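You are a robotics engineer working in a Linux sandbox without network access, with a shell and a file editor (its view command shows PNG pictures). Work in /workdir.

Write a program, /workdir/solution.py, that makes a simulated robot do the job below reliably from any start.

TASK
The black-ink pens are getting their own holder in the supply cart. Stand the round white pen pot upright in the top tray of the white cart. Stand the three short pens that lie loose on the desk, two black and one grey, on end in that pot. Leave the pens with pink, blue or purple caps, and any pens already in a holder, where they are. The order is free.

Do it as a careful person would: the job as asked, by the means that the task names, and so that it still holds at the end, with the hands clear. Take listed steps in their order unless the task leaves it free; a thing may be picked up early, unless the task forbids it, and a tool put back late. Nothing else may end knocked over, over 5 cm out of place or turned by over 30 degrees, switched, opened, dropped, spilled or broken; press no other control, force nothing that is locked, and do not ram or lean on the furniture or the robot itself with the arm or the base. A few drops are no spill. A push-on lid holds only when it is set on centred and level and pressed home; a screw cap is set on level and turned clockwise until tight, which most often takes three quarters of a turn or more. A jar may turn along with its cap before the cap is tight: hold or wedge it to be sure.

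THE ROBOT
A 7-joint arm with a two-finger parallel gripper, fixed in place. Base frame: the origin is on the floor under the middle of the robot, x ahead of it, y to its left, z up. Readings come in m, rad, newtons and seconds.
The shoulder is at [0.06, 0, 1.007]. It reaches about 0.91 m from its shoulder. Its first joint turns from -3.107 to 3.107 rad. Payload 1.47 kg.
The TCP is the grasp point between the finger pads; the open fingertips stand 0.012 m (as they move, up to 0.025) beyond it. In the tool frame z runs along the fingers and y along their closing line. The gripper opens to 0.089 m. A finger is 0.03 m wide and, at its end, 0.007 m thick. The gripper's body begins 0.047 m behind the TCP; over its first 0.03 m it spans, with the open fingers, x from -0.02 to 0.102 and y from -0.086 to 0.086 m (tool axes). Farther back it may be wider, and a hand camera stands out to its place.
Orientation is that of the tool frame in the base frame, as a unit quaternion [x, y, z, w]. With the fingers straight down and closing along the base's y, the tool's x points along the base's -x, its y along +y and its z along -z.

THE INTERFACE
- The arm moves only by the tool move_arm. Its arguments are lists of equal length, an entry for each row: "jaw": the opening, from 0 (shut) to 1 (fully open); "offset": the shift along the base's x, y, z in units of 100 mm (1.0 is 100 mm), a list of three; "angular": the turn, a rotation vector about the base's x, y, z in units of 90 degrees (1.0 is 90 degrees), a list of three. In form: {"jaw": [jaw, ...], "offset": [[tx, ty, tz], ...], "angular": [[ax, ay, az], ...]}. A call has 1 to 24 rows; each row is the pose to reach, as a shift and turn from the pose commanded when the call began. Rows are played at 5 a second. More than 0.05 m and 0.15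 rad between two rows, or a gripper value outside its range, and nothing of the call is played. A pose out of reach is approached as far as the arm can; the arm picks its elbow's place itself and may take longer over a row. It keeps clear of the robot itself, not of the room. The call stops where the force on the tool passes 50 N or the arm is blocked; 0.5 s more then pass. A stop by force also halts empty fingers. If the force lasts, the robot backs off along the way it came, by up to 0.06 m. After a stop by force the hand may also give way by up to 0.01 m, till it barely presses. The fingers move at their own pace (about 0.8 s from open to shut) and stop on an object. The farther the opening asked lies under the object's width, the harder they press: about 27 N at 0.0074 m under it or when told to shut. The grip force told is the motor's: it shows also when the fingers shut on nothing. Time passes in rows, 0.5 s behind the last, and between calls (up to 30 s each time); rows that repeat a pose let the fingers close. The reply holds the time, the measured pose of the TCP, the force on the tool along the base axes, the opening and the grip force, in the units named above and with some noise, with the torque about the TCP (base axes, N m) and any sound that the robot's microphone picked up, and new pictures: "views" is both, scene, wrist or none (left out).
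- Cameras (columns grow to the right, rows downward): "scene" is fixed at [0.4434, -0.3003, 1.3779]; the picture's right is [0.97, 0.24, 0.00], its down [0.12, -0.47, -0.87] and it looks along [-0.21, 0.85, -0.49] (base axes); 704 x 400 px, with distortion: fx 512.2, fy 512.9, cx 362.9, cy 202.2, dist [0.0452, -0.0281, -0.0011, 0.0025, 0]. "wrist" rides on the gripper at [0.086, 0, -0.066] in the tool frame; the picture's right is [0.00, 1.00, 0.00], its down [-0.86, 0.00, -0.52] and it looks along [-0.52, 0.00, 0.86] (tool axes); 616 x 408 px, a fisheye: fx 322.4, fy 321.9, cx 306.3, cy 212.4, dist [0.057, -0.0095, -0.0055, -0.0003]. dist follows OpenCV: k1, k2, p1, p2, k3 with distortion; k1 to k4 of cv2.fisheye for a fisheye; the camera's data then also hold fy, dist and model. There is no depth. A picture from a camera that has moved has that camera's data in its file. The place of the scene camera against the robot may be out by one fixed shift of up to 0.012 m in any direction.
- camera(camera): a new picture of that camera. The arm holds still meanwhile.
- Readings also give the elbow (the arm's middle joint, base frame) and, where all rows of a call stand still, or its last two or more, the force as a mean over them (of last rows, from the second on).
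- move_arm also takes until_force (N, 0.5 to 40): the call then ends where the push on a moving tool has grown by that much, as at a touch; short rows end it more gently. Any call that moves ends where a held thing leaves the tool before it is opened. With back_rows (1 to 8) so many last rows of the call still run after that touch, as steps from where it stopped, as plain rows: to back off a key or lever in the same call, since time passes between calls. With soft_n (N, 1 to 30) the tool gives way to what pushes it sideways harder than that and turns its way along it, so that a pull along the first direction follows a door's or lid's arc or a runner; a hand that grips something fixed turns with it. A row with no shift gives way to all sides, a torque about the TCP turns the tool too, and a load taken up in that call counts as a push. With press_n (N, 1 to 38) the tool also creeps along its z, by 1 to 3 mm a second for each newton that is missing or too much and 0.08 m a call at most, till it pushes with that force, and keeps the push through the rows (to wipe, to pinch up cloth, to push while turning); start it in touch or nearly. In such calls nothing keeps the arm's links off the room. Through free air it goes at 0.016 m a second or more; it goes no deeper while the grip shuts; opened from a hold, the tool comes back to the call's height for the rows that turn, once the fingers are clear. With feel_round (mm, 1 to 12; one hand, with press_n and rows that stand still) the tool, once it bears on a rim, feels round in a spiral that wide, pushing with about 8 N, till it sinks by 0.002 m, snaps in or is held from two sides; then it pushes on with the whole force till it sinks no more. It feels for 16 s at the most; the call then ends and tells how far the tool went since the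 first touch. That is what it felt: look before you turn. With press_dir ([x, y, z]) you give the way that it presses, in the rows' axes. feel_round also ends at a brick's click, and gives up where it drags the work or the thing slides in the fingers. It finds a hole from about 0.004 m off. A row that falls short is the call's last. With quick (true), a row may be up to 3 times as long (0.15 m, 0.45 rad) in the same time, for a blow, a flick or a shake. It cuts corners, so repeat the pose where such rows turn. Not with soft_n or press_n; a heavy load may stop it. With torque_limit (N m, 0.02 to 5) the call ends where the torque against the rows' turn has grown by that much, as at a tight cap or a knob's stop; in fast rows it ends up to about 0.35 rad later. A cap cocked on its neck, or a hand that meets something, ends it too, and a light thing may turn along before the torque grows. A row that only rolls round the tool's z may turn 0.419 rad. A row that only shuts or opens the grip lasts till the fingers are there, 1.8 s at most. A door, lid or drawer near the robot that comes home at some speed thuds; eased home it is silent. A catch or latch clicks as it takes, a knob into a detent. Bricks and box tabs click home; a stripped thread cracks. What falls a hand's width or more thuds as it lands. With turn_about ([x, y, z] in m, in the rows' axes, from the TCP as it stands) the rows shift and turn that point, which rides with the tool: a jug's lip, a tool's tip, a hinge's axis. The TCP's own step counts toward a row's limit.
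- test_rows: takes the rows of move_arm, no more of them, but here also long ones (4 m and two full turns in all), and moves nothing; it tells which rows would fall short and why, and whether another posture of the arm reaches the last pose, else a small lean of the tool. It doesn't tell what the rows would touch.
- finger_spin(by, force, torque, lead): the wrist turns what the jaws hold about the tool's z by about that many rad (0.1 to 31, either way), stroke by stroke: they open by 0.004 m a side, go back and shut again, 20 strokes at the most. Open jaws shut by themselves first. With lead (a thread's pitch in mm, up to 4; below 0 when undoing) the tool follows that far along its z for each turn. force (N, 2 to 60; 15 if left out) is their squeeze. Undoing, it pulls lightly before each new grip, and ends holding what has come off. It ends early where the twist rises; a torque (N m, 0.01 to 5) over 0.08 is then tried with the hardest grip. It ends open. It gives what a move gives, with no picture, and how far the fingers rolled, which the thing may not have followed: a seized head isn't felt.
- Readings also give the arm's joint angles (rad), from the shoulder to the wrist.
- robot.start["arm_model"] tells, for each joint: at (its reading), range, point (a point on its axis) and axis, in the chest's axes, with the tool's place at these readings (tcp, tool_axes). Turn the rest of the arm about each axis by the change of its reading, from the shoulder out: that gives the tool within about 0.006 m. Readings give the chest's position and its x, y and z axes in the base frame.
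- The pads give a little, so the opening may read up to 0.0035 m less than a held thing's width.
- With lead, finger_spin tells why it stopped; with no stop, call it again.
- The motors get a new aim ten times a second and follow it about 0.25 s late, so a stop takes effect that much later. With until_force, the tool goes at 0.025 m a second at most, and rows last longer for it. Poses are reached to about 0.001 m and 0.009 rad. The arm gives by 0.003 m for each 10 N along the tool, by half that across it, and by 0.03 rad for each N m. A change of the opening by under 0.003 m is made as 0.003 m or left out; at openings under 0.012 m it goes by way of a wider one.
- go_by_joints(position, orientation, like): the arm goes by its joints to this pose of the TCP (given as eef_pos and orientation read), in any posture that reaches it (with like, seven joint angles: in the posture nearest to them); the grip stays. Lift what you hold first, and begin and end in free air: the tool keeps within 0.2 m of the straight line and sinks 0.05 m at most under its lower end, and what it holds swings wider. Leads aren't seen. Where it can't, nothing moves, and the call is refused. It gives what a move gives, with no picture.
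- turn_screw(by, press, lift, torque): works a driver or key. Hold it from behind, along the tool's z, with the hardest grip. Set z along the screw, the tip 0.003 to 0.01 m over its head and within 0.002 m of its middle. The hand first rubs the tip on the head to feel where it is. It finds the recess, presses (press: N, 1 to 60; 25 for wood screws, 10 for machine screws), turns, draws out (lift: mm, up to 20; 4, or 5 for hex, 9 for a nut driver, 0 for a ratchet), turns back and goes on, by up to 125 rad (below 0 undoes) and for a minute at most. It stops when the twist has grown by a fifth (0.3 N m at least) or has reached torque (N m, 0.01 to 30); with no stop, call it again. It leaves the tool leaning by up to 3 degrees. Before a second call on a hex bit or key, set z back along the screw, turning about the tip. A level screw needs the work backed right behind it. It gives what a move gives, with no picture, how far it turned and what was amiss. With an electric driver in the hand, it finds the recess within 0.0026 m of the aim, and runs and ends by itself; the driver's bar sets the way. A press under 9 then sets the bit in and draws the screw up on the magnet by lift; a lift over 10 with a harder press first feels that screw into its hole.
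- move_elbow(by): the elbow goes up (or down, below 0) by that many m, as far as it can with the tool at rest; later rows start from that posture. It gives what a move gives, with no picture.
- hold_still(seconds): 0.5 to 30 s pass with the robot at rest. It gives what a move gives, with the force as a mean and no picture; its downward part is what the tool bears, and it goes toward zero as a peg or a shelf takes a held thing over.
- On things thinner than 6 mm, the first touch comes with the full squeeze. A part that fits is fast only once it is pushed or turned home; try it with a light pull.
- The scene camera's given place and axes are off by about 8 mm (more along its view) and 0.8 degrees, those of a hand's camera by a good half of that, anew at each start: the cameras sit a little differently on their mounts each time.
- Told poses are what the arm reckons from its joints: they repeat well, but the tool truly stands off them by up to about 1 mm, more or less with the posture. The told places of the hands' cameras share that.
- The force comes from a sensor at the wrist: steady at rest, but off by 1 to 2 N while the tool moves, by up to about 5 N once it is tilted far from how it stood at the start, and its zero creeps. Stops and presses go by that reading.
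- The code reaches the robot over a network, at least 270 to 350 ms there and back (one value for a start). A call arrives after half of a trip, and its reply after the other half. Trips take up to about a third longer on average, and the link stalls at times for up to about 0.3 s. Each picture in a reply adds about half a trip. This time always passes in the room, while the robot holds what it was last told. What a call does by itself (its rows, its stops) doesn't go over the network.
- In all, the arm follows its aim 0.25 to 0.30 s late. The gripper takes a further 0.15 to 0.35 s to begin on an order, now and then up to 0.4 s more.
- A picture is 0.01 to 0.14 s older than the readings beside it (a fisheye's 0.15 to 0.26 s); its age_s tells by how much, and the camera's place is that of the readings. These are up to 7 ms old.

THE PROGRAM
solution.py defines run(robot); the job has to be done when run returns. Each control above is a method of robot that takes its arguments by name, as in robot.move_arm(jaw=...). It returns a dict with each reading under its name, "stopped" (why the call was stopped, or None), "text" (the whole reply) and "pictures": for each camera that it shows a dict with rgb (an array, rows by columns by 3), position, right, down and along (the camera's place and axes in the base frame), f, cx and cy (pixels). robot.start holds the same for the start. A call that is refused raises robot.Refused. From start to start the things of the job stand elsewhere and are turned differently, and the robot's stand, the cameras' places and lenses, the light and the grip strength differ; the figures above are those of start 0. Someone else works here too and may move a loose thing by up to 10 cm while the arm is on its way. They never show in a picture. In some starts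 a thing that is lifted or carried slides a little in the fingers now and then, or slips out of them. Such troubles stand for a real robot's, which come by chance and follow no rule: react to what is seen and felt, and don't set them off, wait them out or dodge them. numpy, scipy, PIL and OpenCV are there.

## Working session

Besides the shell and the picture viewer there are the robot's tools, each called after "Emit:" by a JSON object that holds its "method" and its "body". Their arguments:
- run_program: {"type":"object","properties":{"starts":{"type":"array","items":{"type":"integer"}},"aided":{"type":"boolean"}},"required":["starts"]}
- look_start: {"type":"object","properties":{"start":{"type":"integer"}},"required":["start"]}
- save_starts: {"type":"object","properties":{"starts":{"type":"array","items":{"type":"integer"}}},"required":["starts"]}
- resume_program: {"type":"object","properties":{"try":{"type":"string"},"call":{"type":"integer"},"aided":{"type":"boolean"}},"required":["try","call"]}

Start 0 reads:
t: 0.0
eef_pos: [0.1752, 0.3721, 1.1108]
orientation: [0.0, 1.0, 0.0, 0.0]
force: [0.0, 0.0, 0.0]
torque: [0.0, 0.0, 0.0]
opening: 0.0888
grip_force: 0.1
joint angles: [1.262, -0.29, 0.007, 1.925, 0.002, 1.504, -1.873]
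elbow: [0.05, -0.0309, 1.303]
chest position: [0.0, 0.0001, 1.007]
chest axes: [[1.0, 0.0, 0.0], [0.0, 1.0, 0.0], [0.0, 0.0, 1.0]]
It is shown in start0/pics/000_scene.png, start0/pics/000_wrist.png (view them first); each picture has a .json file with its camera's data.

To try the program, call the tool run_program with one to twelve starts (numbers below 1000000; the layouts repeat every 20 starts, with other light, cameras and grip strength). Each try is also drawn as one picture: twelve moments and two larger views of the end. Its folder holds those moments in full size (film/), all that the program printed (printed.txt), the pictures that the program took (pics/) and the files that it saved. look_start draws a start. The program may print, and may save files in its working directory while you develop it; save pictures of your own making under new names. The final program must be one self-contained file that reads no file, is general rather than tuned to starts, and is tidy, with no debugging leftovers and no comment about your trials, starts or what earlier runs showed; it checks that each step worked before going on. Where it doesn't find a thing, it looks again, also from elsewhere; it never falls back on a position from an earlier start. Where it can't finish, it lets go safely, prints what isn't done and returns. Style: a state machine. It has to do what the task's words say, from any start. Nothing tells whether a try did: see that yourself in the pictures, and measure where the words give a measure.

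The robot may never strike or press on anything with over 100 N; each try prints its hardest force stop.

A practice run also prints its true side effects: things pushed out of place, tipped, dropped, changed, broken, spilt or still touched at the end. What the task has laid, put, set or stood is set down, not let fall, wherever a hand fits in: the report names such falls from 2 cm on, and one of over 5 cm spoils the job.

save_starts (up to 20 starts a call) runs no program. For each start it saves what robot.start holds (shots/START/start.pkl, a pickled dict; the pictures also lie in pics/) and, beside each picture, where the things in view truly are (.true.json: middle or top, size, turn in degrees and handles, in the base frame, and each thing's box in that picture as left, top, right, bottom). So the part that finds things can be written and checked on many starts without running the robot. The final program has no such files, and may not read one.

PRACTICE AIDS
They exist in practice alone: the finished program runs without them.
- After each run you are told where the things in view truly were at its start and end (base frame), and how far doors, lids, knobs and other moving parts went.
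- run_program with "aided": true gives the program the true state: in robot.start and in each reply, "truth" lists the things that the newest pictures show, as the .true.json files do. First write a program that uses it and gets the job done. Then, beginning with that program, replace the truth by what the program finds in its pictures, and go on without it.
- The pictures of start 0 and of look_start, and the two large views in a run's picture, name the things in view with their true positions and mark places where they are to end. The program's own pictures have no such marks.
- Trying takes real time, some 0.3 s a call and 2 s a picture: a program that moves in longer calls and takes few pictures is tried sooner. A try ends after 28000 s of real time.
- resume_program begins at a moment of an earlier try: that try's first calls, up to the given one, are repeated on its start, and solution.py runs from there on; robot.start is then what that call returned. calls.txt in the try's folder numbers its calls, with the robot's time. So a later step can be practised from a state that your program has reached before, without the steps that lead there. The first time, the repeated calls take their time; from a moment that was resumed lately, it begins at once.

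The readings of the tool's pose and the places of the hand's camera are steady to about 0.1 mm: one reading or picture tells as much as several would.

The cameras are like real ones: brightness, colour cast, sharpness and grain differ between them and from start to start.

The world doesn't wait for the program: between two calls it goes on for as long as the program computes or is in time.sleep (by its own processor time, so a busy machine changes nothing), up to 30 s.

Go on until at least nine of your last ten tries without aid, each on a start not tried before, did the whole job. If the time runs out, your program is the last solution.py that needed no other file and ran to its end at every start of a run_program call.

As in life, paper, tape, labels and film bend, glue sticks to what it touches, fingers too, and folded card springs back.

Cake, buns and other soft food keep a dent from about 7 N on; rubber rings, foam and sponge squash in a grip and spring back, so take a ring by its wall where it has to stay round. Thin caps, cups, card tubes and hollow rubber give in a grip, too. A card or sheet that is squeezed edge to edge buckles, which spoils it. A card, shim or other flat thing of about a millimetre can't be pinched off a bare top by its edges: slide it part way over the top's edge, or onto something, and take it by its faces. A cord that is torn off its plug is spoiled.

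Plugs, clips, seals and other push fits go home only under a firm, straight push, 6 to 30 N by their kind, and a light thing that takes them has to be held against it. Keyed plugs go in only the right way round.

```bash
cd /workdir; ls -laR . | head -50; cat start0/pics/*.json; nproc; python3 -V; pip list 2>/dev/null
```

```text
.:
total 16
drwxr-xr-x  4 agent agent 4096 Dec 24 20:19 .
drwxr-xr-x 22 root  root  4096 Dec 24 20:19 ..
drwxr-xr-x  2 agent agent 4096 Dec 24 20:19 pics
drwxr-xr-x  3 agent agent 4096 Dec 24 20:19 start0

./pics:
total 8
drwxr-xr-x 2 agent agent 4096 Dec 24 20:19 .
drwxr-xr-x 4 agent agent 4096 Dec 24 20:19 ..

./start0:
total 12
drwxr-xr-x 3 agent agent 4096 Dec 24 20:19 .
drwxr-xr-x 4 agent agent 4096 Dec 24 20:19 ..
drwxr-xr-x 2 agent agent 4096 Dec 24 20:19 pics

./start0/pics:
total 772
drwxr-xr-x 2 agent agent   4096 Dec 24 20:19 .
drwxr-xr-x 3 agent agent   4096 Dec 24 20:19 ..
-rw-r--r-- 1 agent agent    275 Jan  1  1970 000_scene.json
-rw-r--r-- 1 agent agent 439740 Jan  1  1970 000_scene.png
-rw-r--r-- 1 agent agent    273 Jan  1  1970 000_wrist.json
-rw-r--r-- 1 agent agent 331412 Jan  1  1970 000_wrist.png
{"position": [0.4434, -0.3003, 1.3779], "right": [0.971, 0.2389, 0.0], "down": [0.1166, -0.4739, -0.8728], "along": [-0.2085, 0.8476, -0.488], "f": 512.2, "cx": 362.9, "cy": 202.2, "fy": 512.9, "dist": [0.0452, -0.0281, -0.0011, 0.0025, 0], "model": "radial", "age_s": 0.079}{"position": [0.0881, 0.3728, 1.1782], "right": [-0.0006, 1.0, -0.0008], "down": [0.8552, 0.001, 0.5183], "along": [0.5183, -0.0004, -0.8552], "f": 322.4, "cx": 306.3, "cy": 212.4, "fy": 321.9, "dist": [0.057, -0.0095, -0.0055, -0.0003], "model": "fisheye", "age_s": 0.246}2
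Python 3.13.15
```

View /workdir/start0/pics/000_scene.png

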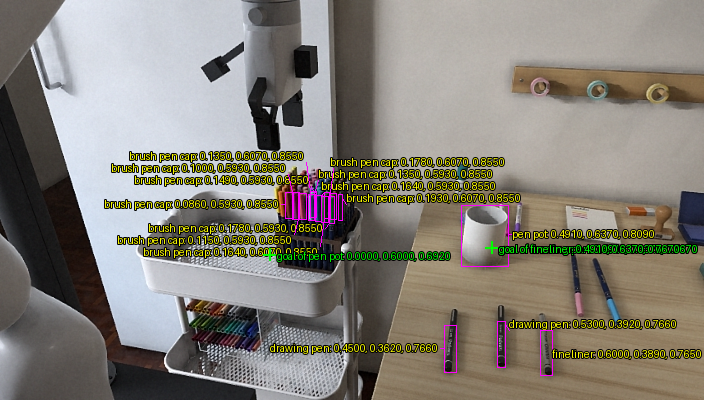

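View /workdir/start0/pics/000_wrist.png

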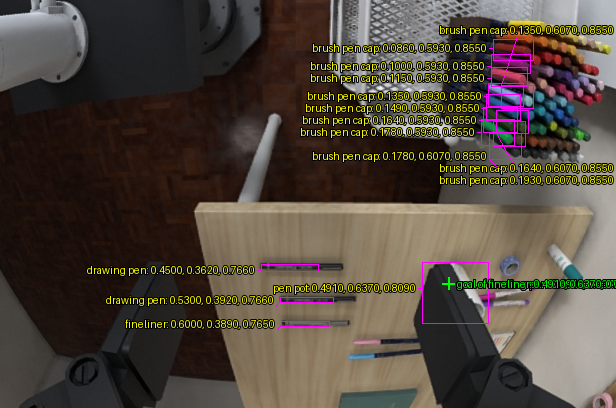

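Emit:
{"method": "save_starts", "body": {"starts": [0,1,2,3,4,5,6,7,8,9,10,11,12,13,14,15,16,17,18,19]}}

```text
shots/0: start.pkl, pics/000_scene.true.json, pics/000_wrist.true.json
shots/1: start.pkl, pics/000_scene.true.json, pics/000_wrist.true.json
shots/2: start.pkl, pics/000_scene.true.json, pics/000_wrist.true.json
shots/3: start.pkl, pics/000_scene.true.json, pics/000_wrist.true.json
shots/4: start.pkl, pics/000_scene.true.json, pics/000_wrist.true.json
shots/5: start.pkl, pics/000_scene.true.json, pics/000_wrist.true.json
shots/6: start.pkl, pics/000_scene.true.json, pics/000_wrist.true.json
shots/7: start.pkl, pics/000_scene.true.json, pics/000_wrist.true.json
shots/8: start.pkl, pics/000_scene.true.json, pics/000_wrist.true.json
shots/9: start.pkl, pics/000_scene.true.json, pics/000_wrist.true.json
shots/10: start.pkl, pics/000_scene.true.json, pics/000_wrist.true.json
shots/11: start.pkl, pics/000_scene.true.json, pics/000_wrist.true.json
shots/12: start.pkl, pics/000_scene.true.json, pics/000_wrist.true.json
shots/13: start.pkl, pics/000_scene.true.json, pics/000_wrist.true.json
shots/14: start.pkl, pics/000_scene.true.json, pics/000_wrist.true.json
shots/15: start.pkl, pics/000_scene.true.json, pics/000_wrist.true.json
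shots/16: start.pkl, pics/000_scene.true.json, pics/000_wrist.true.json
shots/17: start.pkl, pics/000_scene.true.json, pics/000_wrist.true.json
shots/18: start.pkl, pics/000_scene.true.json, pics/000_wrist.true.json
shots/19: start.pkl, pics/000_scene.true.json, pics/000_wrist.true.json
```

```bash
cd /workdir; ls -R shots | head -30; python3 -c "import numpy, scipy, cv2, PIL; print(numpy.__version__, scipy.__version__, cv2.__version__, PIL.__version__)"; python3 -c "import matplotlib; print(matplotlib.__version__)"; free -g
```

```text
shots:
0
1
10
11
12
13
14
15
16
17
18
19
2
3
4
5
6
7
8
9

shots/0:
pics
start.pkl

shots/0/pics:
000_scene.json
000_scene.png
000_scene.true.json
2.3.5 1.16.1 4.12.0 12.3.0
               total        used        free      shared  buff/cache   available
Mem:               3           0           3           0           0           3
Swap:              0           0           0Traceback (most recent call last):
  File "<string>", line 1, in <module>
    import matplotlib; print(matplotlib.__version__)
    ^^^^^^^^^^^^^^^^^
ModuleNotFoundError: No module named 'matplotlib'
```

```bash
cd /workdir; python3 -c "
import pickle, json
s=pickle.load(open('shots/0/start.pkl','rb'))
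for k,v in s.items():
    if k=='pictures':
        for c,p in v.items(): print(c,{a:(b.shape if a=='rgb' else b) for a,b in p.items()})
    else: print(k,v)
t=json.load(open('shots/0/pics/000_scene.true.json'))
print(type(t))
for x in (t if isinstance(t,list) else t.items()): print(x)
"
```

```text
stopped None
text t: 0.0
eef_pos: [0.1752, 0.3721, 1.1108]
orientation: [0.0, 1.0, 0.0, 0.0]
force: [0.0, 0.0, 0.0]
torque: [0.0, 0.0, 0.0]
opening: 0.0888
grip_force: 0.1
joint angles: [1.262, -0.29, 0.007, 1.925, 0.002, 1.504, -1.873]
elbow: [0.05, -0.0309, 1.303]
chest position: [0.0, 0.0001, 1.007]
chest axes: [[1.0, 0.0, 0.0], [0.0, 1.0, 0.0], [0.0, 0.0, 1.0]]
t 0.0
eef_pos [0.1752, 0.3721, 1.1108]
orientation [0.0, 1.0, 0.0, 0.0]
force [0.0, 0.0, 0.0]
torque [0.0, 0.0, 0.0]
opening 0.0888
grip_force 0.1
joint angles [1.262, -0.29, 0.007, 1.925, 0.002, 1.504, -1.873]
elbow [0.05, -0.0309, 1.303]
chest position [0.0, 0.0001, 1.007]
chest axes [[1.0, 0.0, 0.0], [0.0, 1.0, 0.0], [0.0, 0.0, 1.0]]
scene {'position': array([ 0.4434, -0.3003,  1.3779]), 'right': array([0.971 , 0.2389, 0.    ]), 'down': array([ 0.1166, -0.4739, -0.8728]), 'along': array([-0.2085,  0.8476, -0.488 ]), 'f': 512.2, 'cx': 362.9, 'cy': 202.2, 'fy': 512.9, 'dist': array([ 0.0452, -0.0281, -0.0011,  0.0025,  0.    ]), 'model': 'radial', 'age_s': 0.079, 'rgb': (400, 704, 3)}
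wrist {'position': array([0.0881, 0.3728, 1.1782]), 'right': array([-6.e-04,  1.e+00, -8.e-04]), 'down': array([0.8552, 0.001 , 0.5183]), 'along': array([ 5.183e-01, -4.000e-04, -8.552e-01]), 'f': 322.4, 'cx': 306.3, 'cy': 212.4, 'fy': 321.9, 'dist': array([ 0.057 , -0.0095, -0.0055, -0.0003]), 'model': 'fisheye', 'age_s': 0.246, 'rgb': (408, 616, 3)}
arm_model {'at': [1.26152, -0.28903, 0.00785, 1.9258, 0.00192, 1.50517, -1.87326], 'range': [[-3.05433, 3.05433], [-2.02458, 2.05949], [-3.05433, 3.05433], [-0.05236, 3.15905], [-3.05433, 3.05433], [-1.65806, 3.10669], [-3.05433, 3.05433]], 'point': [[0.06, 0.0, 0.0], [0.06, 0.0, 0.0], [0.0346, -0.0795, 0.2808], [0.0495, -0.0315, 0.2958], [0.1525, 0.2997, 0.3505], [0.1525, 0.2997, 0.3505], [0.1751, 0.3722, 0.2535]], 'axis': [[0.0, 0.0, 1.0], [-0.9525, 0.3044, 0.0], [-0.0868, -0.2715, 0.9585], [-0.9548, 0.2973, -0.0022], [0.2968, 0.9527, -0.066], [-0.9548, 0.2974, -0.0003], [0.0002, -0.0004, -1.0]], 'slides': [False, False, False, False, False, False, False], 'tcp': [0.1752, 0.3722, 0.1037], 'tool_axes': [[-1.0, -0.0005, -0.0002], [-0.0005, 1.0, -0.0004], [0.0002, -0.0004, -1.0]]}
<class 'dict'>
('time_s', 0.0)
('things', [{'name': 'pen pot', 'centre': [0.491, 0.637, 0.809], 'size': [0.082, 0.082, 0.098], 'yaw': -87.0, 'tilt': 0, 'foot_top_z': [0.76, 0.858], 'box': [461, 205, 508, 266]}, {'name': 'cart top tray', 'top': [0.0, 0.6, 0.692], 'size': [0.39, 0.27], 'yaw': 0.0}, {'name': 'drawing pen', 'centre': [0.45, 0.362, 0.766], 'size': [0.011, 0.011, 0.124], 'yaw': 0.0, 'tilt': 90, 'foot_top_z': [0.759, 0.773], 'box': [444, 325, 456, 372]}, {'name': 'drawing pen', 'centre': [0.53, 0.392, 0.766], 'size': [0.011, 0.011, 0.124], 'yaw': 0.0, 'tilt': 90, 'foot_top_z': [0.759, 0.772], 'box': [497, 321, 505, 367]}, {'name': 'fineliner',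 'centre': [0.6, 0.389, 0.765], 'size': [0.01, 0.01, 0.119], 'yaw': 0.0, 'tilt': 90, 'foot_top_z': [0.759, 0.771], 'box': [540, 330, 552, 375]}, {'name': 'brush pen cap', 'centre': [0.178, 0.593, 0.855], 'size': [0.01, 0.012, 0.058], 'yaw': 15.0, 'tilt': 2, 'foot_top_z': [0.826, 0.884], 'box': [329, 196, 334, 223]}, {'name': 'brush pen cap', 'centre': [0.164, 0.593, 0.855], 'size': [0.01, 0.012, 0.058], 'yaw': -50.0, 'tilt': 2, 'foot_top_z': [0.826, 0.884], 'box': [321, 196, 328, 222]}, {'name': 'brush pen cap', 'centre': [0.149, 0.593, 0.855], 'size': [0.01, 0.012, 0.058], 'yaw': 5.0, 'tilt': 2, 'foot_top_z': [0.826, 0.884], 'box': [315, 195, 321, 221]}, {'name': 'brush pen cap', 'centre': [0.135, 0.593, 0.855], 'size': [0.01, 0.012, 0.058], 'yaw': -50.0, 'tilt': 2, 'foot_top_z': [0.826, 0.884], 'box': [308, 194, 314, 220]}, {'name': 'brush pen cap', 'centre': [0.115, 0.593, 0.855], 'size': [0.01, 0.012, 0.058], 'yaw': 5.0, 'tilt': 2, 'foot_top_z': [0.826, 0.884], 'box': [298, 193, 306, 219]}, {'name': 'brush pen cap', 'centre': [0.1, 0.593, 0.855], 'size': [0.01, 0.012, 0.058], 'yaw': -35.0, 'tilt': 2, 'foot_top_z': [0.826, 0.884], 'box': [292, 192, 299, 219]}, {'name': 'brush pen cap', 'centre': [0.178, 0.607, 0.855], 'size': [0.01, 0.012, 0.058], 'yaw': -23.0, 'tilt': 2, 'foot_top_z': [0.826, 0.884], 'box': [330, 193, 336, 219]}, {'name': 'brush pen cap', 'centre': [0.164, 0.607, 0.855], 'size': [0.01, 0.012, 0.058], 'yaw': 85.0, 'tilt': 2, 'foot_top_z': [0.826, 0.884], 'box': [324, 192, 329, 218]}, {'name': 'brush pen cap', 'centre': [0.193, 0.607, 0.855], 'size': [0.01, 0.012, 0.058], 'yaw': 80.0, 'tilt': 2, 'foot_top_z': [0.826, 0.884], 'box': [338, 194, 342, 220]}, {'name': 'brush pen cap', 'centre': [0.086, 0.593, 0.855], 'size': [0.01, 0.012, 0.058], 'yaw': -105.0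, 'tilt': 2, 'foot_top_z': [0.826, 0.884], 'box': [285, 192, 293, 218]}, {'name': 'brush pen cap', 'centre': [0.135, 0.607, 0.855], 'size': [0.01, 0.012, 0.058], 'yaw': -70.0, 'tilt': 2, 'foot_top_z': [0.826, 0.884], 'box': [310, 191, 316, 217]}])
```

```bash
cd /workdir; python3 -c "
import pickle, json
for i in range(20):
    s=pickle.load(open(f'shots/{i}/start.pkl','rb'))
    print('==',i,s['eef_pos'],s['orientation'],s['chest position'], s['scene']['position'],s['scene']['along'].round(2), s['scene']['f'], s['wrist']['f'])
    seen=set()
    for c in ['scene','wrist']:
        t=json.load(open(f'shots/{i}/pics/000_{c}.true.json'))
        for x in t['things']:
            if 'brush pen' in x['name']: continue
            k=(x['name'],tuple(x.get('centre',x.get('top'))))
            if k in seen: continue
            seen.add(k)
            print('  ',c,{a:b for a,b in x.items() if a!='box'})
"
python3 -c "
import cv2, numpy as np
for c in ['scene','wrist']:
  for g in range(4):
    ims=[cv2.imread(f'/workdir/shots/{i}/pics/000_{c}.png') for i in range(g*6,min(20,g*6+6))]
    while len(ims)<6: ims.append(ims[0]*0)
    cv2.imwrite(f'/tmp/{c}{g}.png',np.vstack([np.hstack(ims[k*2:k*2+2]) for k in range(3)]))
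"
```

```text
Traceback (most recent call last):
  File "<string>", line 5, in <module>
    print('==',i,s['eef_pos'],s['orientation'],s['chest position'], s['scene']['position'],s['scene']['along'].round(2), s['scene']['f'], s['wrist']['f'])
                                                                    ~^^^^^^^^^
KeyError: 'scene'
```

View /tmp/scene0.png

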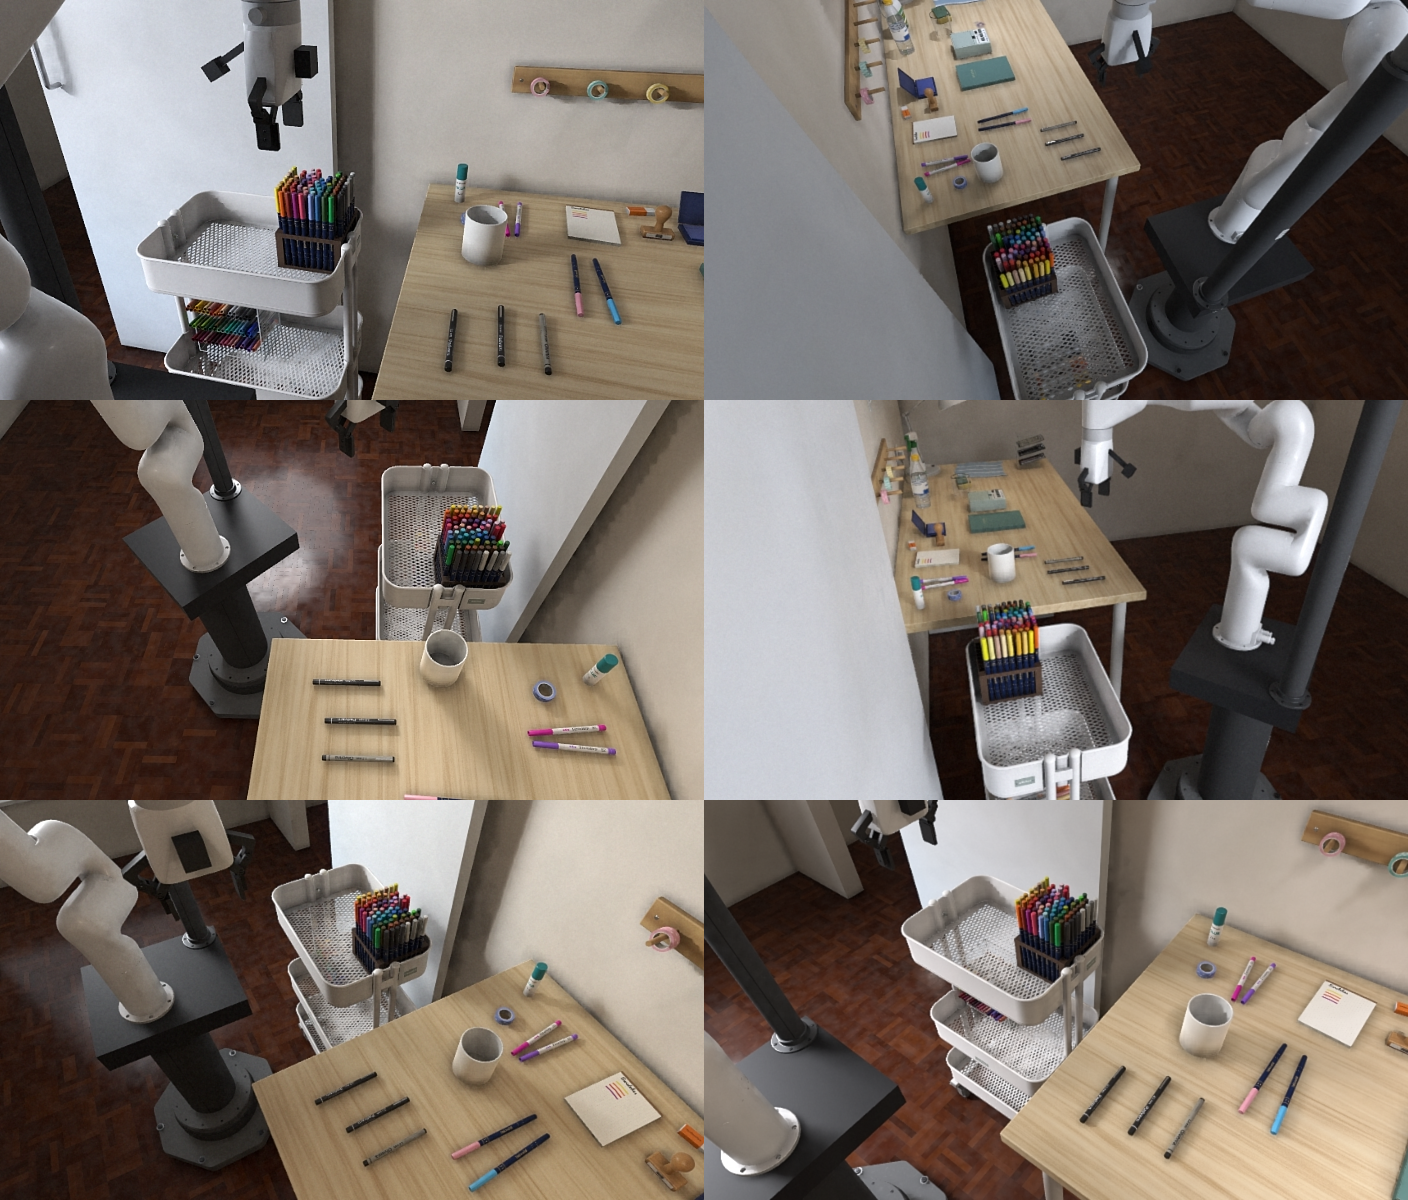

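```bash
cd /workdir; python3 -c "
import pickle, json
for i in range(20):
    s=pickle.load(open(f'shots/{i}/start.pkl','rb'))
    P=s['pictures']
    print('==',i,s['eef_pos'],s['orientation'],s['chest position'], P['scene']['position'],P['scene']['along'].round(2), P['scene']['f'], P['wrist']['f'], P['wrist']['rgb'].shape, P['wrist']['model'])
    seen=set()
    for c in ['scene','wrist']:
        t=json.load(open(f'shots/{i}/pics/000_{c}.true.json'))
        for x in t['things']:
            if 'brush pen' in x['name']: continue
            k=(x['name'],tuple(x.get('centre',x.get('top'))))
            if k in seen: continue
            seen.add(k)
            print('  ',c[0],*[b for a,b in x.items() if a!='box'])
"

```

```text
== 0 [0.1752, 0.3721, 1.1108] [0.0, 1.0, 0.0, 0.0] [0.0, 0.0001, 1.007] [ 0.4434 -0.3003  1.3779] [-0.21  0.85 -0.49] 512.2 322.4 (408, 616, 3) fisheye
   s pen pot [0.491, 0.637, 0.809] [0.082, 0.082, 0.098] -87.0 0 [0.76, 0.858]
   s cart top tray [0.0, 0.6, 0.692] [0.39, 0.27] 0.0
   s drawing pen [0.45, 0.362, 0.766] [0.011, 0.011, 0.124] 0.0 90 [0.759, 0.773]
   s drawing pen [0.53, 0.392, 0.766] [0.011, 0.011, 0.124] 0.0 90 [0.759, 0.772]
   s fineliner [0.6, 0.389, 0.765] [0.01, 0.01, 0.119] 0.0 90 [0.759, 0.771]
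== 1 [0.3565, 0.2656, 1.1161] [-0.002, 1.0, -0.001, 0.001] [0.0001, 0.0001, 1.007] [-0.3105  0.632   1.6398] [ 0.54 -0.19 -0.82] 356.7 322.4 (408, 616, 3) fisheye
   s pen pot [0.471, 0.623, 0.809] [0.082, 0.082, 0.098] -83.0 0 [0.76, 0.858]
   s cart top tray [0.0, 0.55, 0.692] [0.39, 0.27] 0.0
   s drawing pen [0.45, 0.312, 0.766] [0.011, 0.011, 0.124] 0.0 90 [0.759, 0.773]
   s drawing pen [0.53, 0.342, 0.766] [0.011, 0.011, 0.124] 0.0 90 [0.759, 0.772]
   s fineliner [0.6, 0.339, 0.765] [0.01, 0.01, 0.119] 0.0 90 [0.759, 0.771]
   s drawing pen cap [0.45, 0.368, 0.766] [0.011, 0.013, 0.044] 0.0 90 [0.759, 0.774]
   s drawing pen cap [0.53, 0.398, 0.766] [0.011, 0.013, 0.044] 0.0 90 [0.759, 0.774]
== 2 [0.3931, 0.2489, 1.1378] [-0.001, 1.0, 0.0, 0.0] [-0.0, 0.0, 1.0071] [ 0.8632 -0.2104  1.6072] [-0.41  0.38 -0.83] 430.1 322.4 (408, 616, 3) fisheye
   s pen pot [0.691, 0.177, 0.809] [0.082, 0.082, 0.098] -133.0 0 [0.76, 0.858]
   s cart top tray [0.424, 0.495, 0.692] [0.39, 0.27] -45.0
   s drawing pen [0.574, 0.009, 0.766] [0.011, 0.011, 0.124] -45.0 90 [0.759, 0.773]
   s drawing pen [0.652, -0.027, 0.766] [0.011, 0.011, 0.124] -45.0 90 [0.759, 0.772]
   s fineliner [0.7, -0.078, 0.765] [0.01, 0.01, 0.119] -45.0 90 [0.759, 0.771]
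== 3 [0.4761, 0.045, 1.0732] [-0.001, 1.0, 0.0, 0.0] [-0.0, 0.0001, 1.0069] [-0.1108  1.1606  1.5416] [ 0.42 -0.73 -0.53] 488.0 322.4 (408, 616, 3) fisheye
   s pen pot [0.786, 0.083, 0.809] [0.082, 0.082, 0.098] -180.0 0 [0.76, 0.858]
   s cart top tray [0.389, 0.46, 0.692] [0.39, 0.27] -45.0
   s drawing pen [0.539, -0.027, 0.766] [0.011, 0.011, 0.124] -45.0 90 [0.759, 0.773]
   s drawing pen [0.617, -0.062, 0.766] [0.011, 0.011, 0.124] -45.0 90 [0.759, 0.772]
   s fineliner [0.664, -0.113, 0.765] [0.01, 0.01, 0.119] -45.0 90 [0.759, 0.771]
   s drawing pen cap [0.578, 0.013, 0.766] [0.011, 0.013, 0.044] -45.0 90 [0.759, 0.774]
   s drawing pen cap [0.656, -0.022, 0.766] [0.011, 0.013, 0.044] -45.0 90 [0.759, 0.774]
== 4 [0.3193, 0.2005, 1.1673] [-0.001, 1.0, 0.001, 0.0] [-0.0002, 0.0001, 1.0071] [0.863  0.167  1.5577] [-0.54  0.29 -0.79] 423.0 322.4 (408, 616, 3) fisheye
   s pen pot [0.582, 0.576, 0.809] [0.082, 0.082, 0.098] 20.0 0 [0.76, 0.858]
   s cart top tray [0.05, 0.55, 0.692] [0.39, 0.27] 0.0
   s drawing pen [0.5, 0.312, 0.766] [0.011, 0.011, 0.124] 0.0 90 [0.759, 0.773]
   s drawing pen [0.58, 0.342, 0.766] [0.011, 0.011, 0.124] 0.0 90 [0.759, 0.772]
   s fineliner [0.65, 0.339, 0.765] [0.01, 0.01, 0.119] 0.0 90 [0.759, 0.771]
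== 5 [0.0519, 0.4561, 1.0895] [0.0, 1.0, 0.0, 0.0] [-0.0001, 0.0, 1.007] [0.7268 0.0197 1.5362] [-0.4   0.54 -0.74] 484.6 322.4 (408, 616, 3) fisheye
   s pen pot [0.588, 0.635, 0.809] [0.082, 0.082, 0.098] -178.0 0 [0.76, 0.858]
   s cart top tray [0.05, 0.65, 0.692] [0.39, 0.27] 0.0
   s drawing pen [0.5, 0.412, 0.766] [0.011, 0.011, 0.124] 0.0 90 [0.759, 0.773]
   s drawing pen [0.58, 0.442, 0.766] [0.011, 0.011, 0.124] 0.0 90 [0.759, 0.772]
   s fineliner [0.65, 0.439, 0.765] [0.01, 0.01, 0.119] 0.0 90 [0.759, 0.771]
== 6 [0.2224, 0.3252, 1.1685] [0.0, 1.0, 0.001, 0.001] [0.0, 0.0001, 1.0071] [1.056  0.3937 1.87  ] [-0.61  0.05 -0.79] 535.5 322.4 (408, 616, 3) fisheye
   s pen pot [0.558, 0.646, 0.809] [0.082, 0.082, 0.098] -113.0 0 [0.76, 0.858]
   s cart top tray [0.0, 0.6, 0.692] [0.39, 0.27] 0.0
   s drawing pen [0.45, 0.362, 0.766] [0.011, 0.011, 0.124] 0.0 90 [0.759, 0.773]
   s drawing pen [0.53, 0.392, 0.766] [0.011, 0.011, 0.124] 0.0 90 [0.759, 0.772]
   s fineliner [0.6, 0.389, 0.765] [0.01, 0.01, 0.119] 0.0 90 [0.759, 0.771]
== 7 [0.0876, 0.3551, 1.1736] [0.0, 1.0, 0.001, 0.0] [-0.0001, 0.0001, 1.0069] [-0.5399  0.598   1.4331] [ 0.76 -0.13 -0.63] 347.9 322.4 (408, 616, 3) fisheye
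   s pen pot [0.448, 0.66, 0.809] [0.082, 0.082, 0.098] 68.0 0 [0.76, 0.858]
   s cart top tray [0.0, 0.65, 0.692] [0.39, 0.27] 0.0
   s drawing pen [0.45, 0.412, 0.766] [0.011, 0.011, 0.124] 0.0 90 [0.759, 0.773]
   s drawing pen [0.53, 0.442, 0.766] [0.011, 0.011, 0.124] 0.0 90 [0.759, 0.772]
   s fineliner [0.6, 0.439, 0.765] [0.01, 0.01, 0.119] 0.0 90 [0.759, 0.771]
== 8 [0.3848, 0.1609, 1.1375] [0.0, 1.0, 0.0, 0.0] [0.0001, 0.0001, 1.0071] [0.9583 0.3928 1.4294] [-0.74  0.   -0.67] 448.6 322.4 (408, 616, 3) fisheye
   s pen pot [0.427, 0.611, 0.809] [0.082, 0.082, 0.098] 98.0 0 [0.76, 0.858]
   s cart top tray [0.0, 0.65, 0.692] [0.39, 0.27] 0.0
   s drawing pen [0.45, 0.412, 0.766] [0.011, 0.011, 0.124] 0.0 90 [0.759, 0.773]
   s drawing pen [0.53, 0.442, 0.766] [0.011, 0.011, 0.124] 0.0 90 [0.759, 0.772]
   s fineliner [0.6, 0.439, 0.765] [0.01, 0.01, 0.119] 0.0 90 [0.759, 0.771]
== 9 [0.4195, 0.0514, 1.1493] [-0.001, 1.0, 0.0, 0.001] [-0.0, 0.0001, 1.0072] [0.7581 0.5484 1.6468] [-0.45 -0.25 -0.86] 371.9 322.4 (408, 616, 3) fisheye
   s pen pot [0.57, 0.526, 0.809] [0.082, 0.082, 0.098] 66.0 0 [0.76, 0.858]
   s cart top tray [0.0, 0.55, 0.692] [0.39, 0.27] 0.0
   s drawing pen [0.45, 0.312, 0.766] [0.011, 0.011, 0.124] 0.0 90 [0.759, 0.773]
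   s drawing pen [0.53, 0.342, 0.766] [0.011, 0.011, 0.124] 0.0 90 [0.759, 0.772]
   s fineliner [0.6, 0.339, 0.765] [0.01, 0.01, 0.119] 0.0 90 [0.759, 0.771]
== 10 [0.4337, 0.2867, 1.1567] [0.0, 1.0, 0.0, 0.0] [0.0002, -0.0, 1.0069] [0.788  0.4771 1.626 ] [-0.55 -0.04 -0.83] 405.6 322.4 (408, 616, 3) fisheye
   s pen pot [0.399, 0.628, 0.809] [0.082, 0.082, 0.098] 166.0 0 [0.76, 0.858]
   s cart top tray [0.0, 0.65, 0.692] [0.39, 0.27] 0.0
   s drawing pen [0.45, 0.412, 0.766] [0.011, 0.011, 0.124] 0.0 90 [0.759, 0.773]
   s drawing pen [0.53, 0.442, 0.766] [0.011, 0.011, 0.124] 0.0 90 [0.759, 0.772]
   s fineliner [0.6, 0.439, 0.765] [0.01, 0.01, 0.119] 0.0 90 [0.759, 0.771]
   s drawing pen cap [0.45, 0.468, 0.766] [0.011, 0.013, 0.044] 0.0 90 [0.759, 0.774]
== 11 [0.1181, 0.398, 1.0759] [-0.001, 1.0, 0.0, 0.0] [-0.0, -0.0, 1.0071] [ 0.4775 -0.5699  1.5442] [-0.15  0.86 -0.48] 535.5 322.4 (408, 616, 3) fisheye
   s pen pot [0.572, 0.635, 0.809] [0.082, 0.082, 0.098] -142.0 0 [0.76, 0.858]
   s cart top tray [0.05, 0.65, 0.692] [0.39, 0.27] 0.0
   s drawing pen [0.5, 0.412, 0.766] [0.011, 0.011, 0.124] 0.0 90 [0.759, 0.773]
   s drawing pen [0.58, 0.442, 0.766] [0.011, 0.011, 0.124] 0.0 90 [0.759, 0.772]
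   s fineliner [0.65, 0.439, 0.765] [0.01, 0.01, 0.119] 0.0 90 [0.759, 0.771]
== 12 [0.3919, 0.0543, 1.1247] [0.0, 1.0, 0.0, 0.0] [-0.0003, 0.0001, 1.0071] [-0.3417  0.4449  1.6247] [ 0.61 -0.07 -0.79] 367.2 322.4 (408, 616, 3) fisheye
   s pen pot [0.481, 0.608, 0.809] [0.082, 0.082, 0.098] -34.0 0 [0.76, 0.858]
   s cart top tray [0.05, 0.65, 0.692] [0.39, 0.27] 0.0
   s drawing pen [0.5, 0.412, 0.766] [0.011, 0.011, 0.124] 0.0 90 [0.759, 0.773]
   s drawing pen [0.58, 0.442, 0.766] [0.011, 0.011, 0.124] 0.0 90 [0.759, 0.772]
   s fineliner [0.65, 0.439, 0.765] [0.01, 0.01, 0.119] 0.0 90 [0.759, 0.771]
== 13 [0.3019, 0.2858, 1.1638] [-0.001, 1.0, 0.0, 0.002] [-0.0001, 0.0, 1.007] [ 0.8136 -0.2502  1.6134] [-0.41  0.41 -0.81] 385.0 322.4 (408, 616, 3) fisheye
   s pen pot [0.707, 0.162, 0.809] [0.082, 0.082, 0.098] -99.0 0 [0.76, 0.858]
   s cart top tray [0.353, 0.424, 0.692] [0.39, 0.27] -45.0
   s drawing pen [0.503, -0.062, 0.766] [0.011, 0.011, 0.124] -45.0 90 [0.759, 0.773]
   s drawing pen [0.581, -0.097, 0.766] [0.011, 0.011, 0.124] -45.0 90 [0.759, 0.772]
   s fineliner [0.629, -0.149, 0.765] [0.01, 0.01, 0.119] -45.0 90 [0.759, 0.771]
== 14 [0.3677, 0.2327, 1.124] [-0.001, 1.0, 0.0, 0.0] [-0.0, -0.0001, 1.0069] [ 1.1718 -0.4078  1.7308] [-0.59  0.4  -0.7 ] 535.5 322.4 (408, 616, 3) fisheye
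   s pen pot [0.785, 0.074, 0.809] [0.082, 0.082, 0.098] 135.0 0 [0.76, 0.858]
   s cart top tray [0.353, 0.424, 0.692] [0.39, 0.27] -45.0
   s drawing pen [0.503, -0.062, 0.766] [0.011, 0.011, 0.124] -45.0 90 [0.759, 0.773]
   s drawing pen [0.581, -0.097, 0.766] [0.011, 0.011, 0.124] -45.0 90 [0.759, 0.772]
   s fineliner [0.629, -0.149, 0.765] [0.01, 0.01, 0.119] -45.0 90 [0.759, 0.771]
== 15 [0.0258, 0.4779, 1.1453] [0.001, 1.0, 0.0, 0.0] [-0.0, 0.0, 1.007] [0.914  0.3145 1.4734] [-0.71  0.19 -0.68] 390.2 322.4 (408, 616, 3) fisheye
   s pen pot [0.561, 0.595, 0.809] [0.082, 0.082, 0.098] 160.0 0 [0.76, 0.858]
   s cart top tray [0.0, 0.65, 0.692] [0.39, 0.27] 0.0
   s drawing pen [0.45, 0.412, 0.766] [0.011, 0.011, 0.124] 0.0 90 [0.759, 0.773]
   s drawing pen [0.53, 0.442, 0.766] [0.011, 0.011, 0.124] 0.0 90 [0.759, 0.772]
   s fineliner [0.6, 0.439, 0.765] [0.01, 0.01, 0.119] 0.0 90 [0.759, 0.771]
== 16 [0.3891, 0.3656, 1.1015] [0.0, 1.0, 0.0, -0.001] [-0.0, 0.0, 1.007] [0.7989 0.6367 1.6015] [-0.55 -0.21 -0.81] 427.8 322.4 (408, 616, 3) fisheye
   s pen pot [0.4, 0.6, 0.809] [0.082, 0.082, 0.098] -15.0 0 [0.76, 0.858]
   s cart top tray [0.0, 0.65, 0.692] [0.39, 0.27] 0.0
   s drawing pen [0.45, 0.412, 0.766] [0.011, 0.011, 0.124] 0.0 90 [0.759, 0.773]
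   s drawing pen [0.53, 0.442, 0.766] [0.011, 0.011, 0.124] 0.0 90 [0.759, 0.772]
   s fineliner [0.6, 0.439, 0.765] [0.01, 0.01, 0.119] 0.0 90 [0.759, 0.771]
   s drawing pen cap [0.45, 0.468, 0.766] [0.011, 0.013, 0.044] 0.0 90 [0.759, 0.774]
   s drawing pen cap [0.53, 0.498, 0.766] [0.011, 0.013, 0.044] 0.0 90 [0.759, 0.774]
   s fineliner cap [0.6, 0.493, 0.766] [0.01, 0.012, 0.044] 0.0 90 [0.759, 0.773]
== 17 [0.239, 0.4768, 1.096] [0.0, 1.0, 0.0, 0.0] [-0.0001, 0.0, 1.0069] [0.8336 0.2226 1.6046] [-0.58  0.06 -0.81] 400.4 322.4 (408, 616, 3) fisheye
   s pen pot [0.575, 0.254, 0.809] [0.082, 0.082, 0.098] 62.0 0 [0.76, 0.858]
   s cart top tray [0.05, 0.6, 0.692] [0.39, 0.27] 0.0
   s drawing pen [0.5, 0.362, 0.766] [0.011, 0.011, 0.124] 0.0 90 [0.759, 0.773]
   s drawing pen [0.58, 0.392, 0.766] [0.011, 0.011, 0.124] 0.0 90 [0.759, 0.772]
   s fineliner [0.65, 0.389, 0.765] [0.01, 0.01, 0.119] 0.0 90 [0.759, 0.771]
== 18 [0.3358, 0.4153, 1.1222] [-0.001, 1.0, 0.0, 0.0] [-0.0, 0.0001, 1.0069] [ 0.8627 -0.6492  1.7417] [-0.33  0.64 -0.69] 535.5 322.4 (408, 616, 3) fisheye
   s pen pot [0.67, 0.179, 0.809] [0.082, 0.082, 0.098] 12.0 0 [0.76, 0.858]
   s cart top tray [0.389, 0.46, 0.692] [0.39, 0.27] -45.0
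   s drawing pen [0.539, -0.027, 0.766] [0.011, 0.011, 0.124] -45.0 90 [0.759, 0.773]
   s drawing pen [0.617, -0.062, 0.766] [0.011, 0.011, 0.124] -45.0 90 [0.759, 0.772]
   s fineliner [0.664, -0.113, 0.765] [0.01, 0.01, 0.119] -45.0 90 [0.759, 0.771]
== 19 [0.1499, 0.4382, 1.1773] [0.0, 1.0, 0.0, 0.0] [0.0, 0.0001, 1.0069] [0.8281 0.1313 1.5817] [-0.6   0.19 -0.78] 390.4 322.4 (408, 616, 3) fisheye
   s pen pot [0.508, 0.237, 0.809] [0.082, 0.082, 0.098] 87.0 0 [0.76, 0.858]
   s cart top tray [0.05, 0.6, 0.692] [0.39, 0.27] 0.0
   s drawing pen [0.5, 0.362, 0.766] [0.011, 0.011, 0.124] 0.0 90 [0.759, 0.773]
   s drawing pen [0.58, 0.392, 0.766] [0.011, 0.011, 0.124] 0.0 90 [0.759, 0.772]
   s fineliner [0.65, 0.389, 0.765] [0.01, 0.01, 0.119] 0.0 90 [0.759, 0.771]
```

View /tmp/wrist0.png

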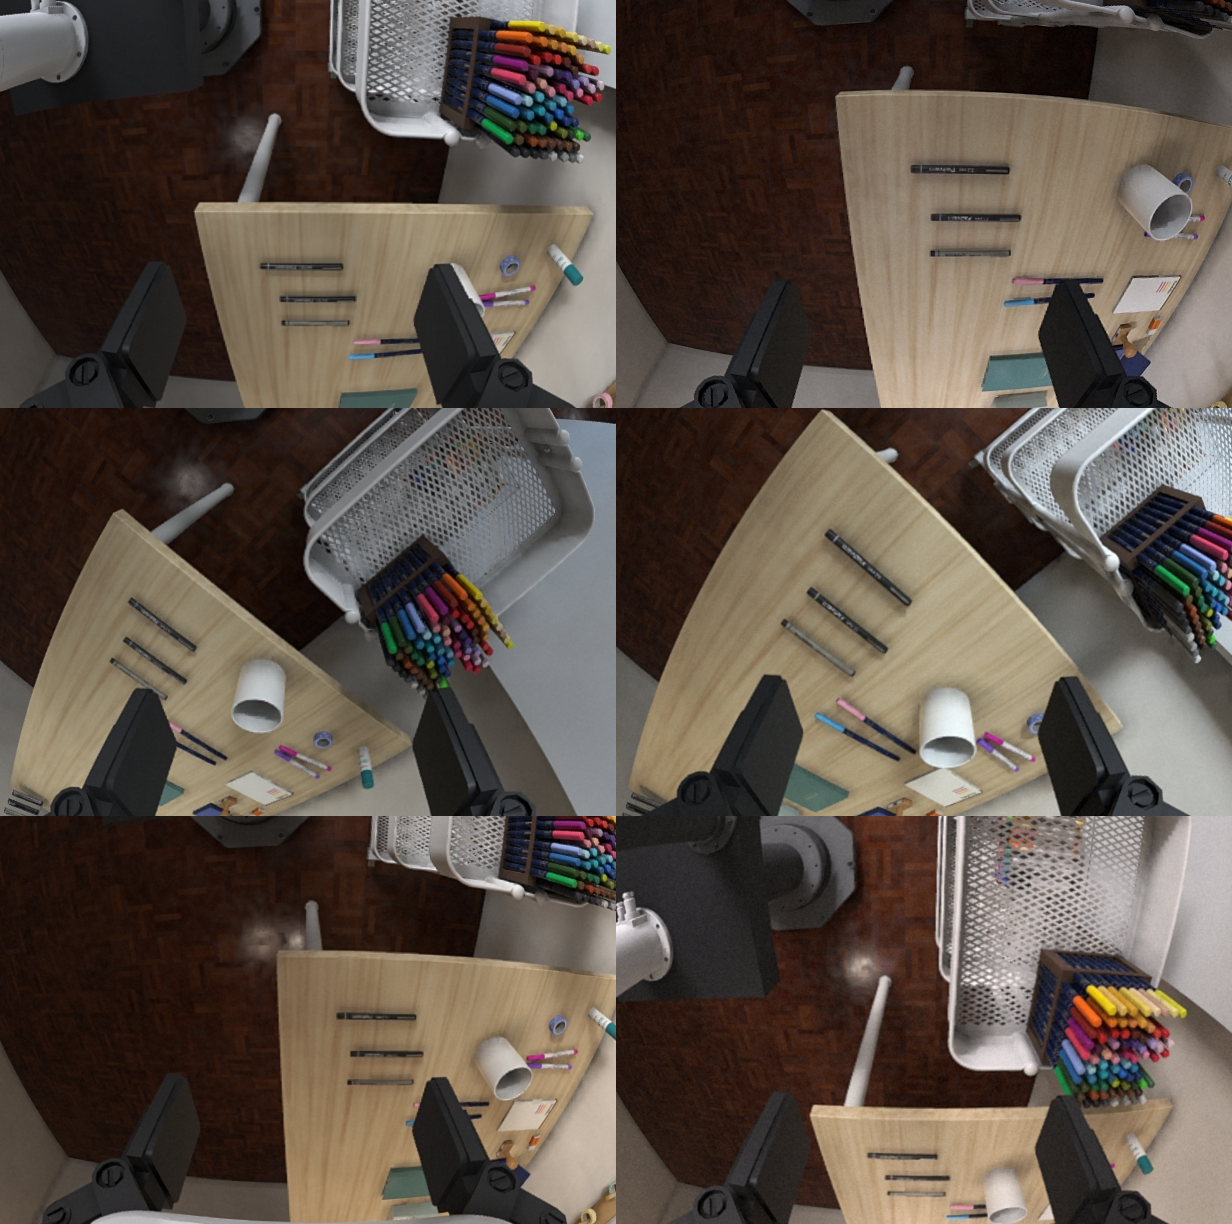

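View /tmp/scene1.png

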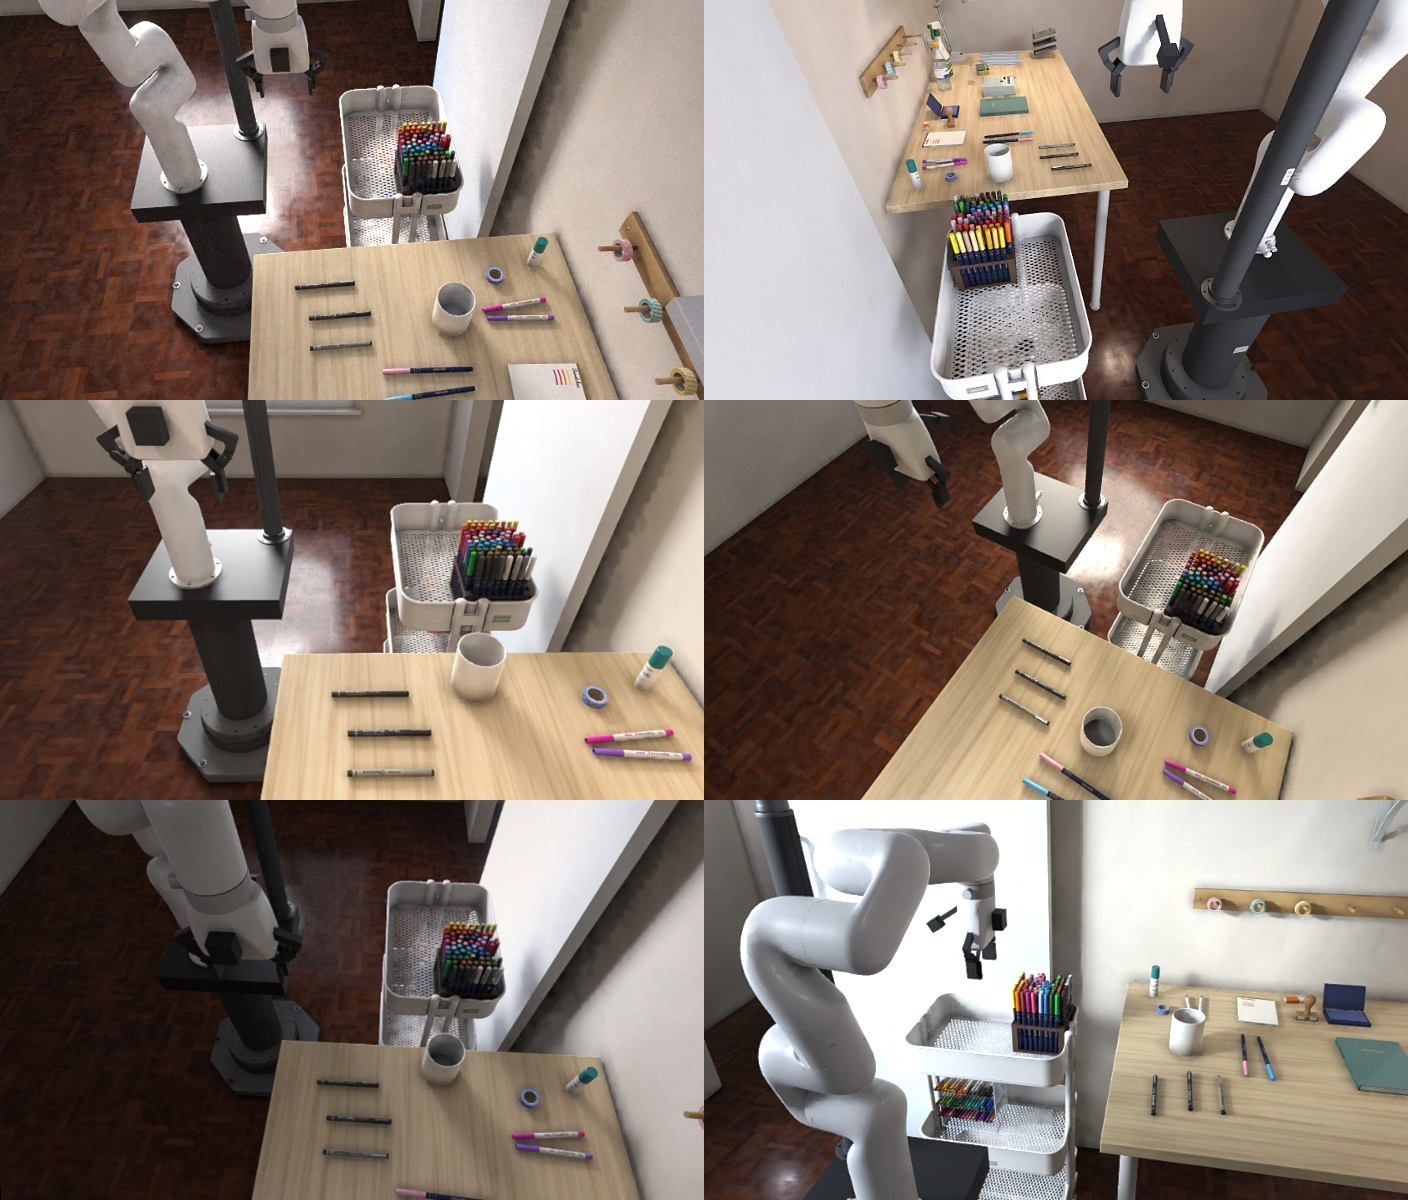

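```bash
mkdir -p /workdir/dev; cd /workdir; cat > solution.py <<'EOF'
import numpy as np, pickle
from scipy.spatial.transform import Rotation as Rot
UP=np.array([0,0,1.])
def hand(heading,tilt):
    h=np.array([np.cos(heading),np.sin(heading),0])
    x=np.cos(tilt)*h+np.sin(tilt)*UP; z=np.sin(tilt)*h-np.cos(tilt)*UP
    return np.column_stack([x,np.cross(z,x),z])
class Arm:
    def __init__(s,robot):
        s.r=robot; s.last=robot.start; s.jaw=1.0
    @property
    def p(s): return np.array(s.last['eef_pos'])
    @property
    def R(s): return Rot.from_quat(s.last['orientation']).as_matrix()
    def follow(s,poses,**kw):
        for i in range(0,len(poses),24):
            ch=poses[i:i+24]; p,R=s.p,s.R
            s.last=s.r.move_arm(jaw=[s.jaw]*len(ch),offset=[((q-p)*10).tolist() for q,_ in ch],angular=[(Rot.from_matrix(Q@R.T).as_rotvec()/(np.pi/2)).tolist() for _,Q in ch],**kw)
            print(s.last['text'].replace('\n',' | ')[:700]); print('   want',ch[-1][0].round(4), 'rot err',Rot.from_matrix(ch[-1][1]@s.R.T).magnitude())
    def go(s,p,hd,t,step=0.035,**kw):
        R=s.R; y=R[:,1]; h0=np.arctan2(y[1],y[0])+np.pi/2; t0=np.arctan2(R[2,0],-R[2,2])
        az=np.arctan2(s.p[1],s.p[0]-0.06); h0=az+(h0-az+np.pi)%(2*np.pi)-np.pi
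        n=int(max(np.linalg.norm(p-s.p)/step,(abs(hd-h0)+abs(t-t0))/0.12,1))+1
        s.follow([(s.p+(p-s.p)*k/n,hand(h0+(hd-h0)*k/n,t0+(t-t0)*k/n)) for k in range(1,n+1)],**kw)
def run(robot):
    a=Arm(robot); shots=[]
    az0=np.arctan2(a.p[1],a.p[0]-0.06)
    def polar(az,r,z): return np.array([0.06+r*np.cos(az),r*np.sin(az),z])
    for az in [az0,np.radians(95),np.radians(45),0.0]:
        a.go(polar(az,0.5,1.15),az,np.radians(35))
        r=robot.camera(camera='wrist'); shots.append(r)
    print(r.keys()); print(r['text'])
    print(robot.test_rows(jaw=[1,1],offset=[[1,0,0],[6,0,0]],angular=[[0,0,0],[0,0,0]]))
    print(robot.test_rows(jaw=[1],offset=[[1,0,0]],angular=[[0,0,0]]))
    a.go(polar(0.7,0.55,0.95),0.7,np.radians(35))
    for j in [1,0.6,0.3,0.12,0]:
        a.jaw=j; a.follow([(a.p,a.R)]*4)
        r=robot.camera(camera='wrist'); shots.append(r)
        r=robot.camera(camera='scene'); shots.append(r)
    pickle.dump(shots,open('shots.pkl','wb'))
EOF
```

```text
(no output)
```

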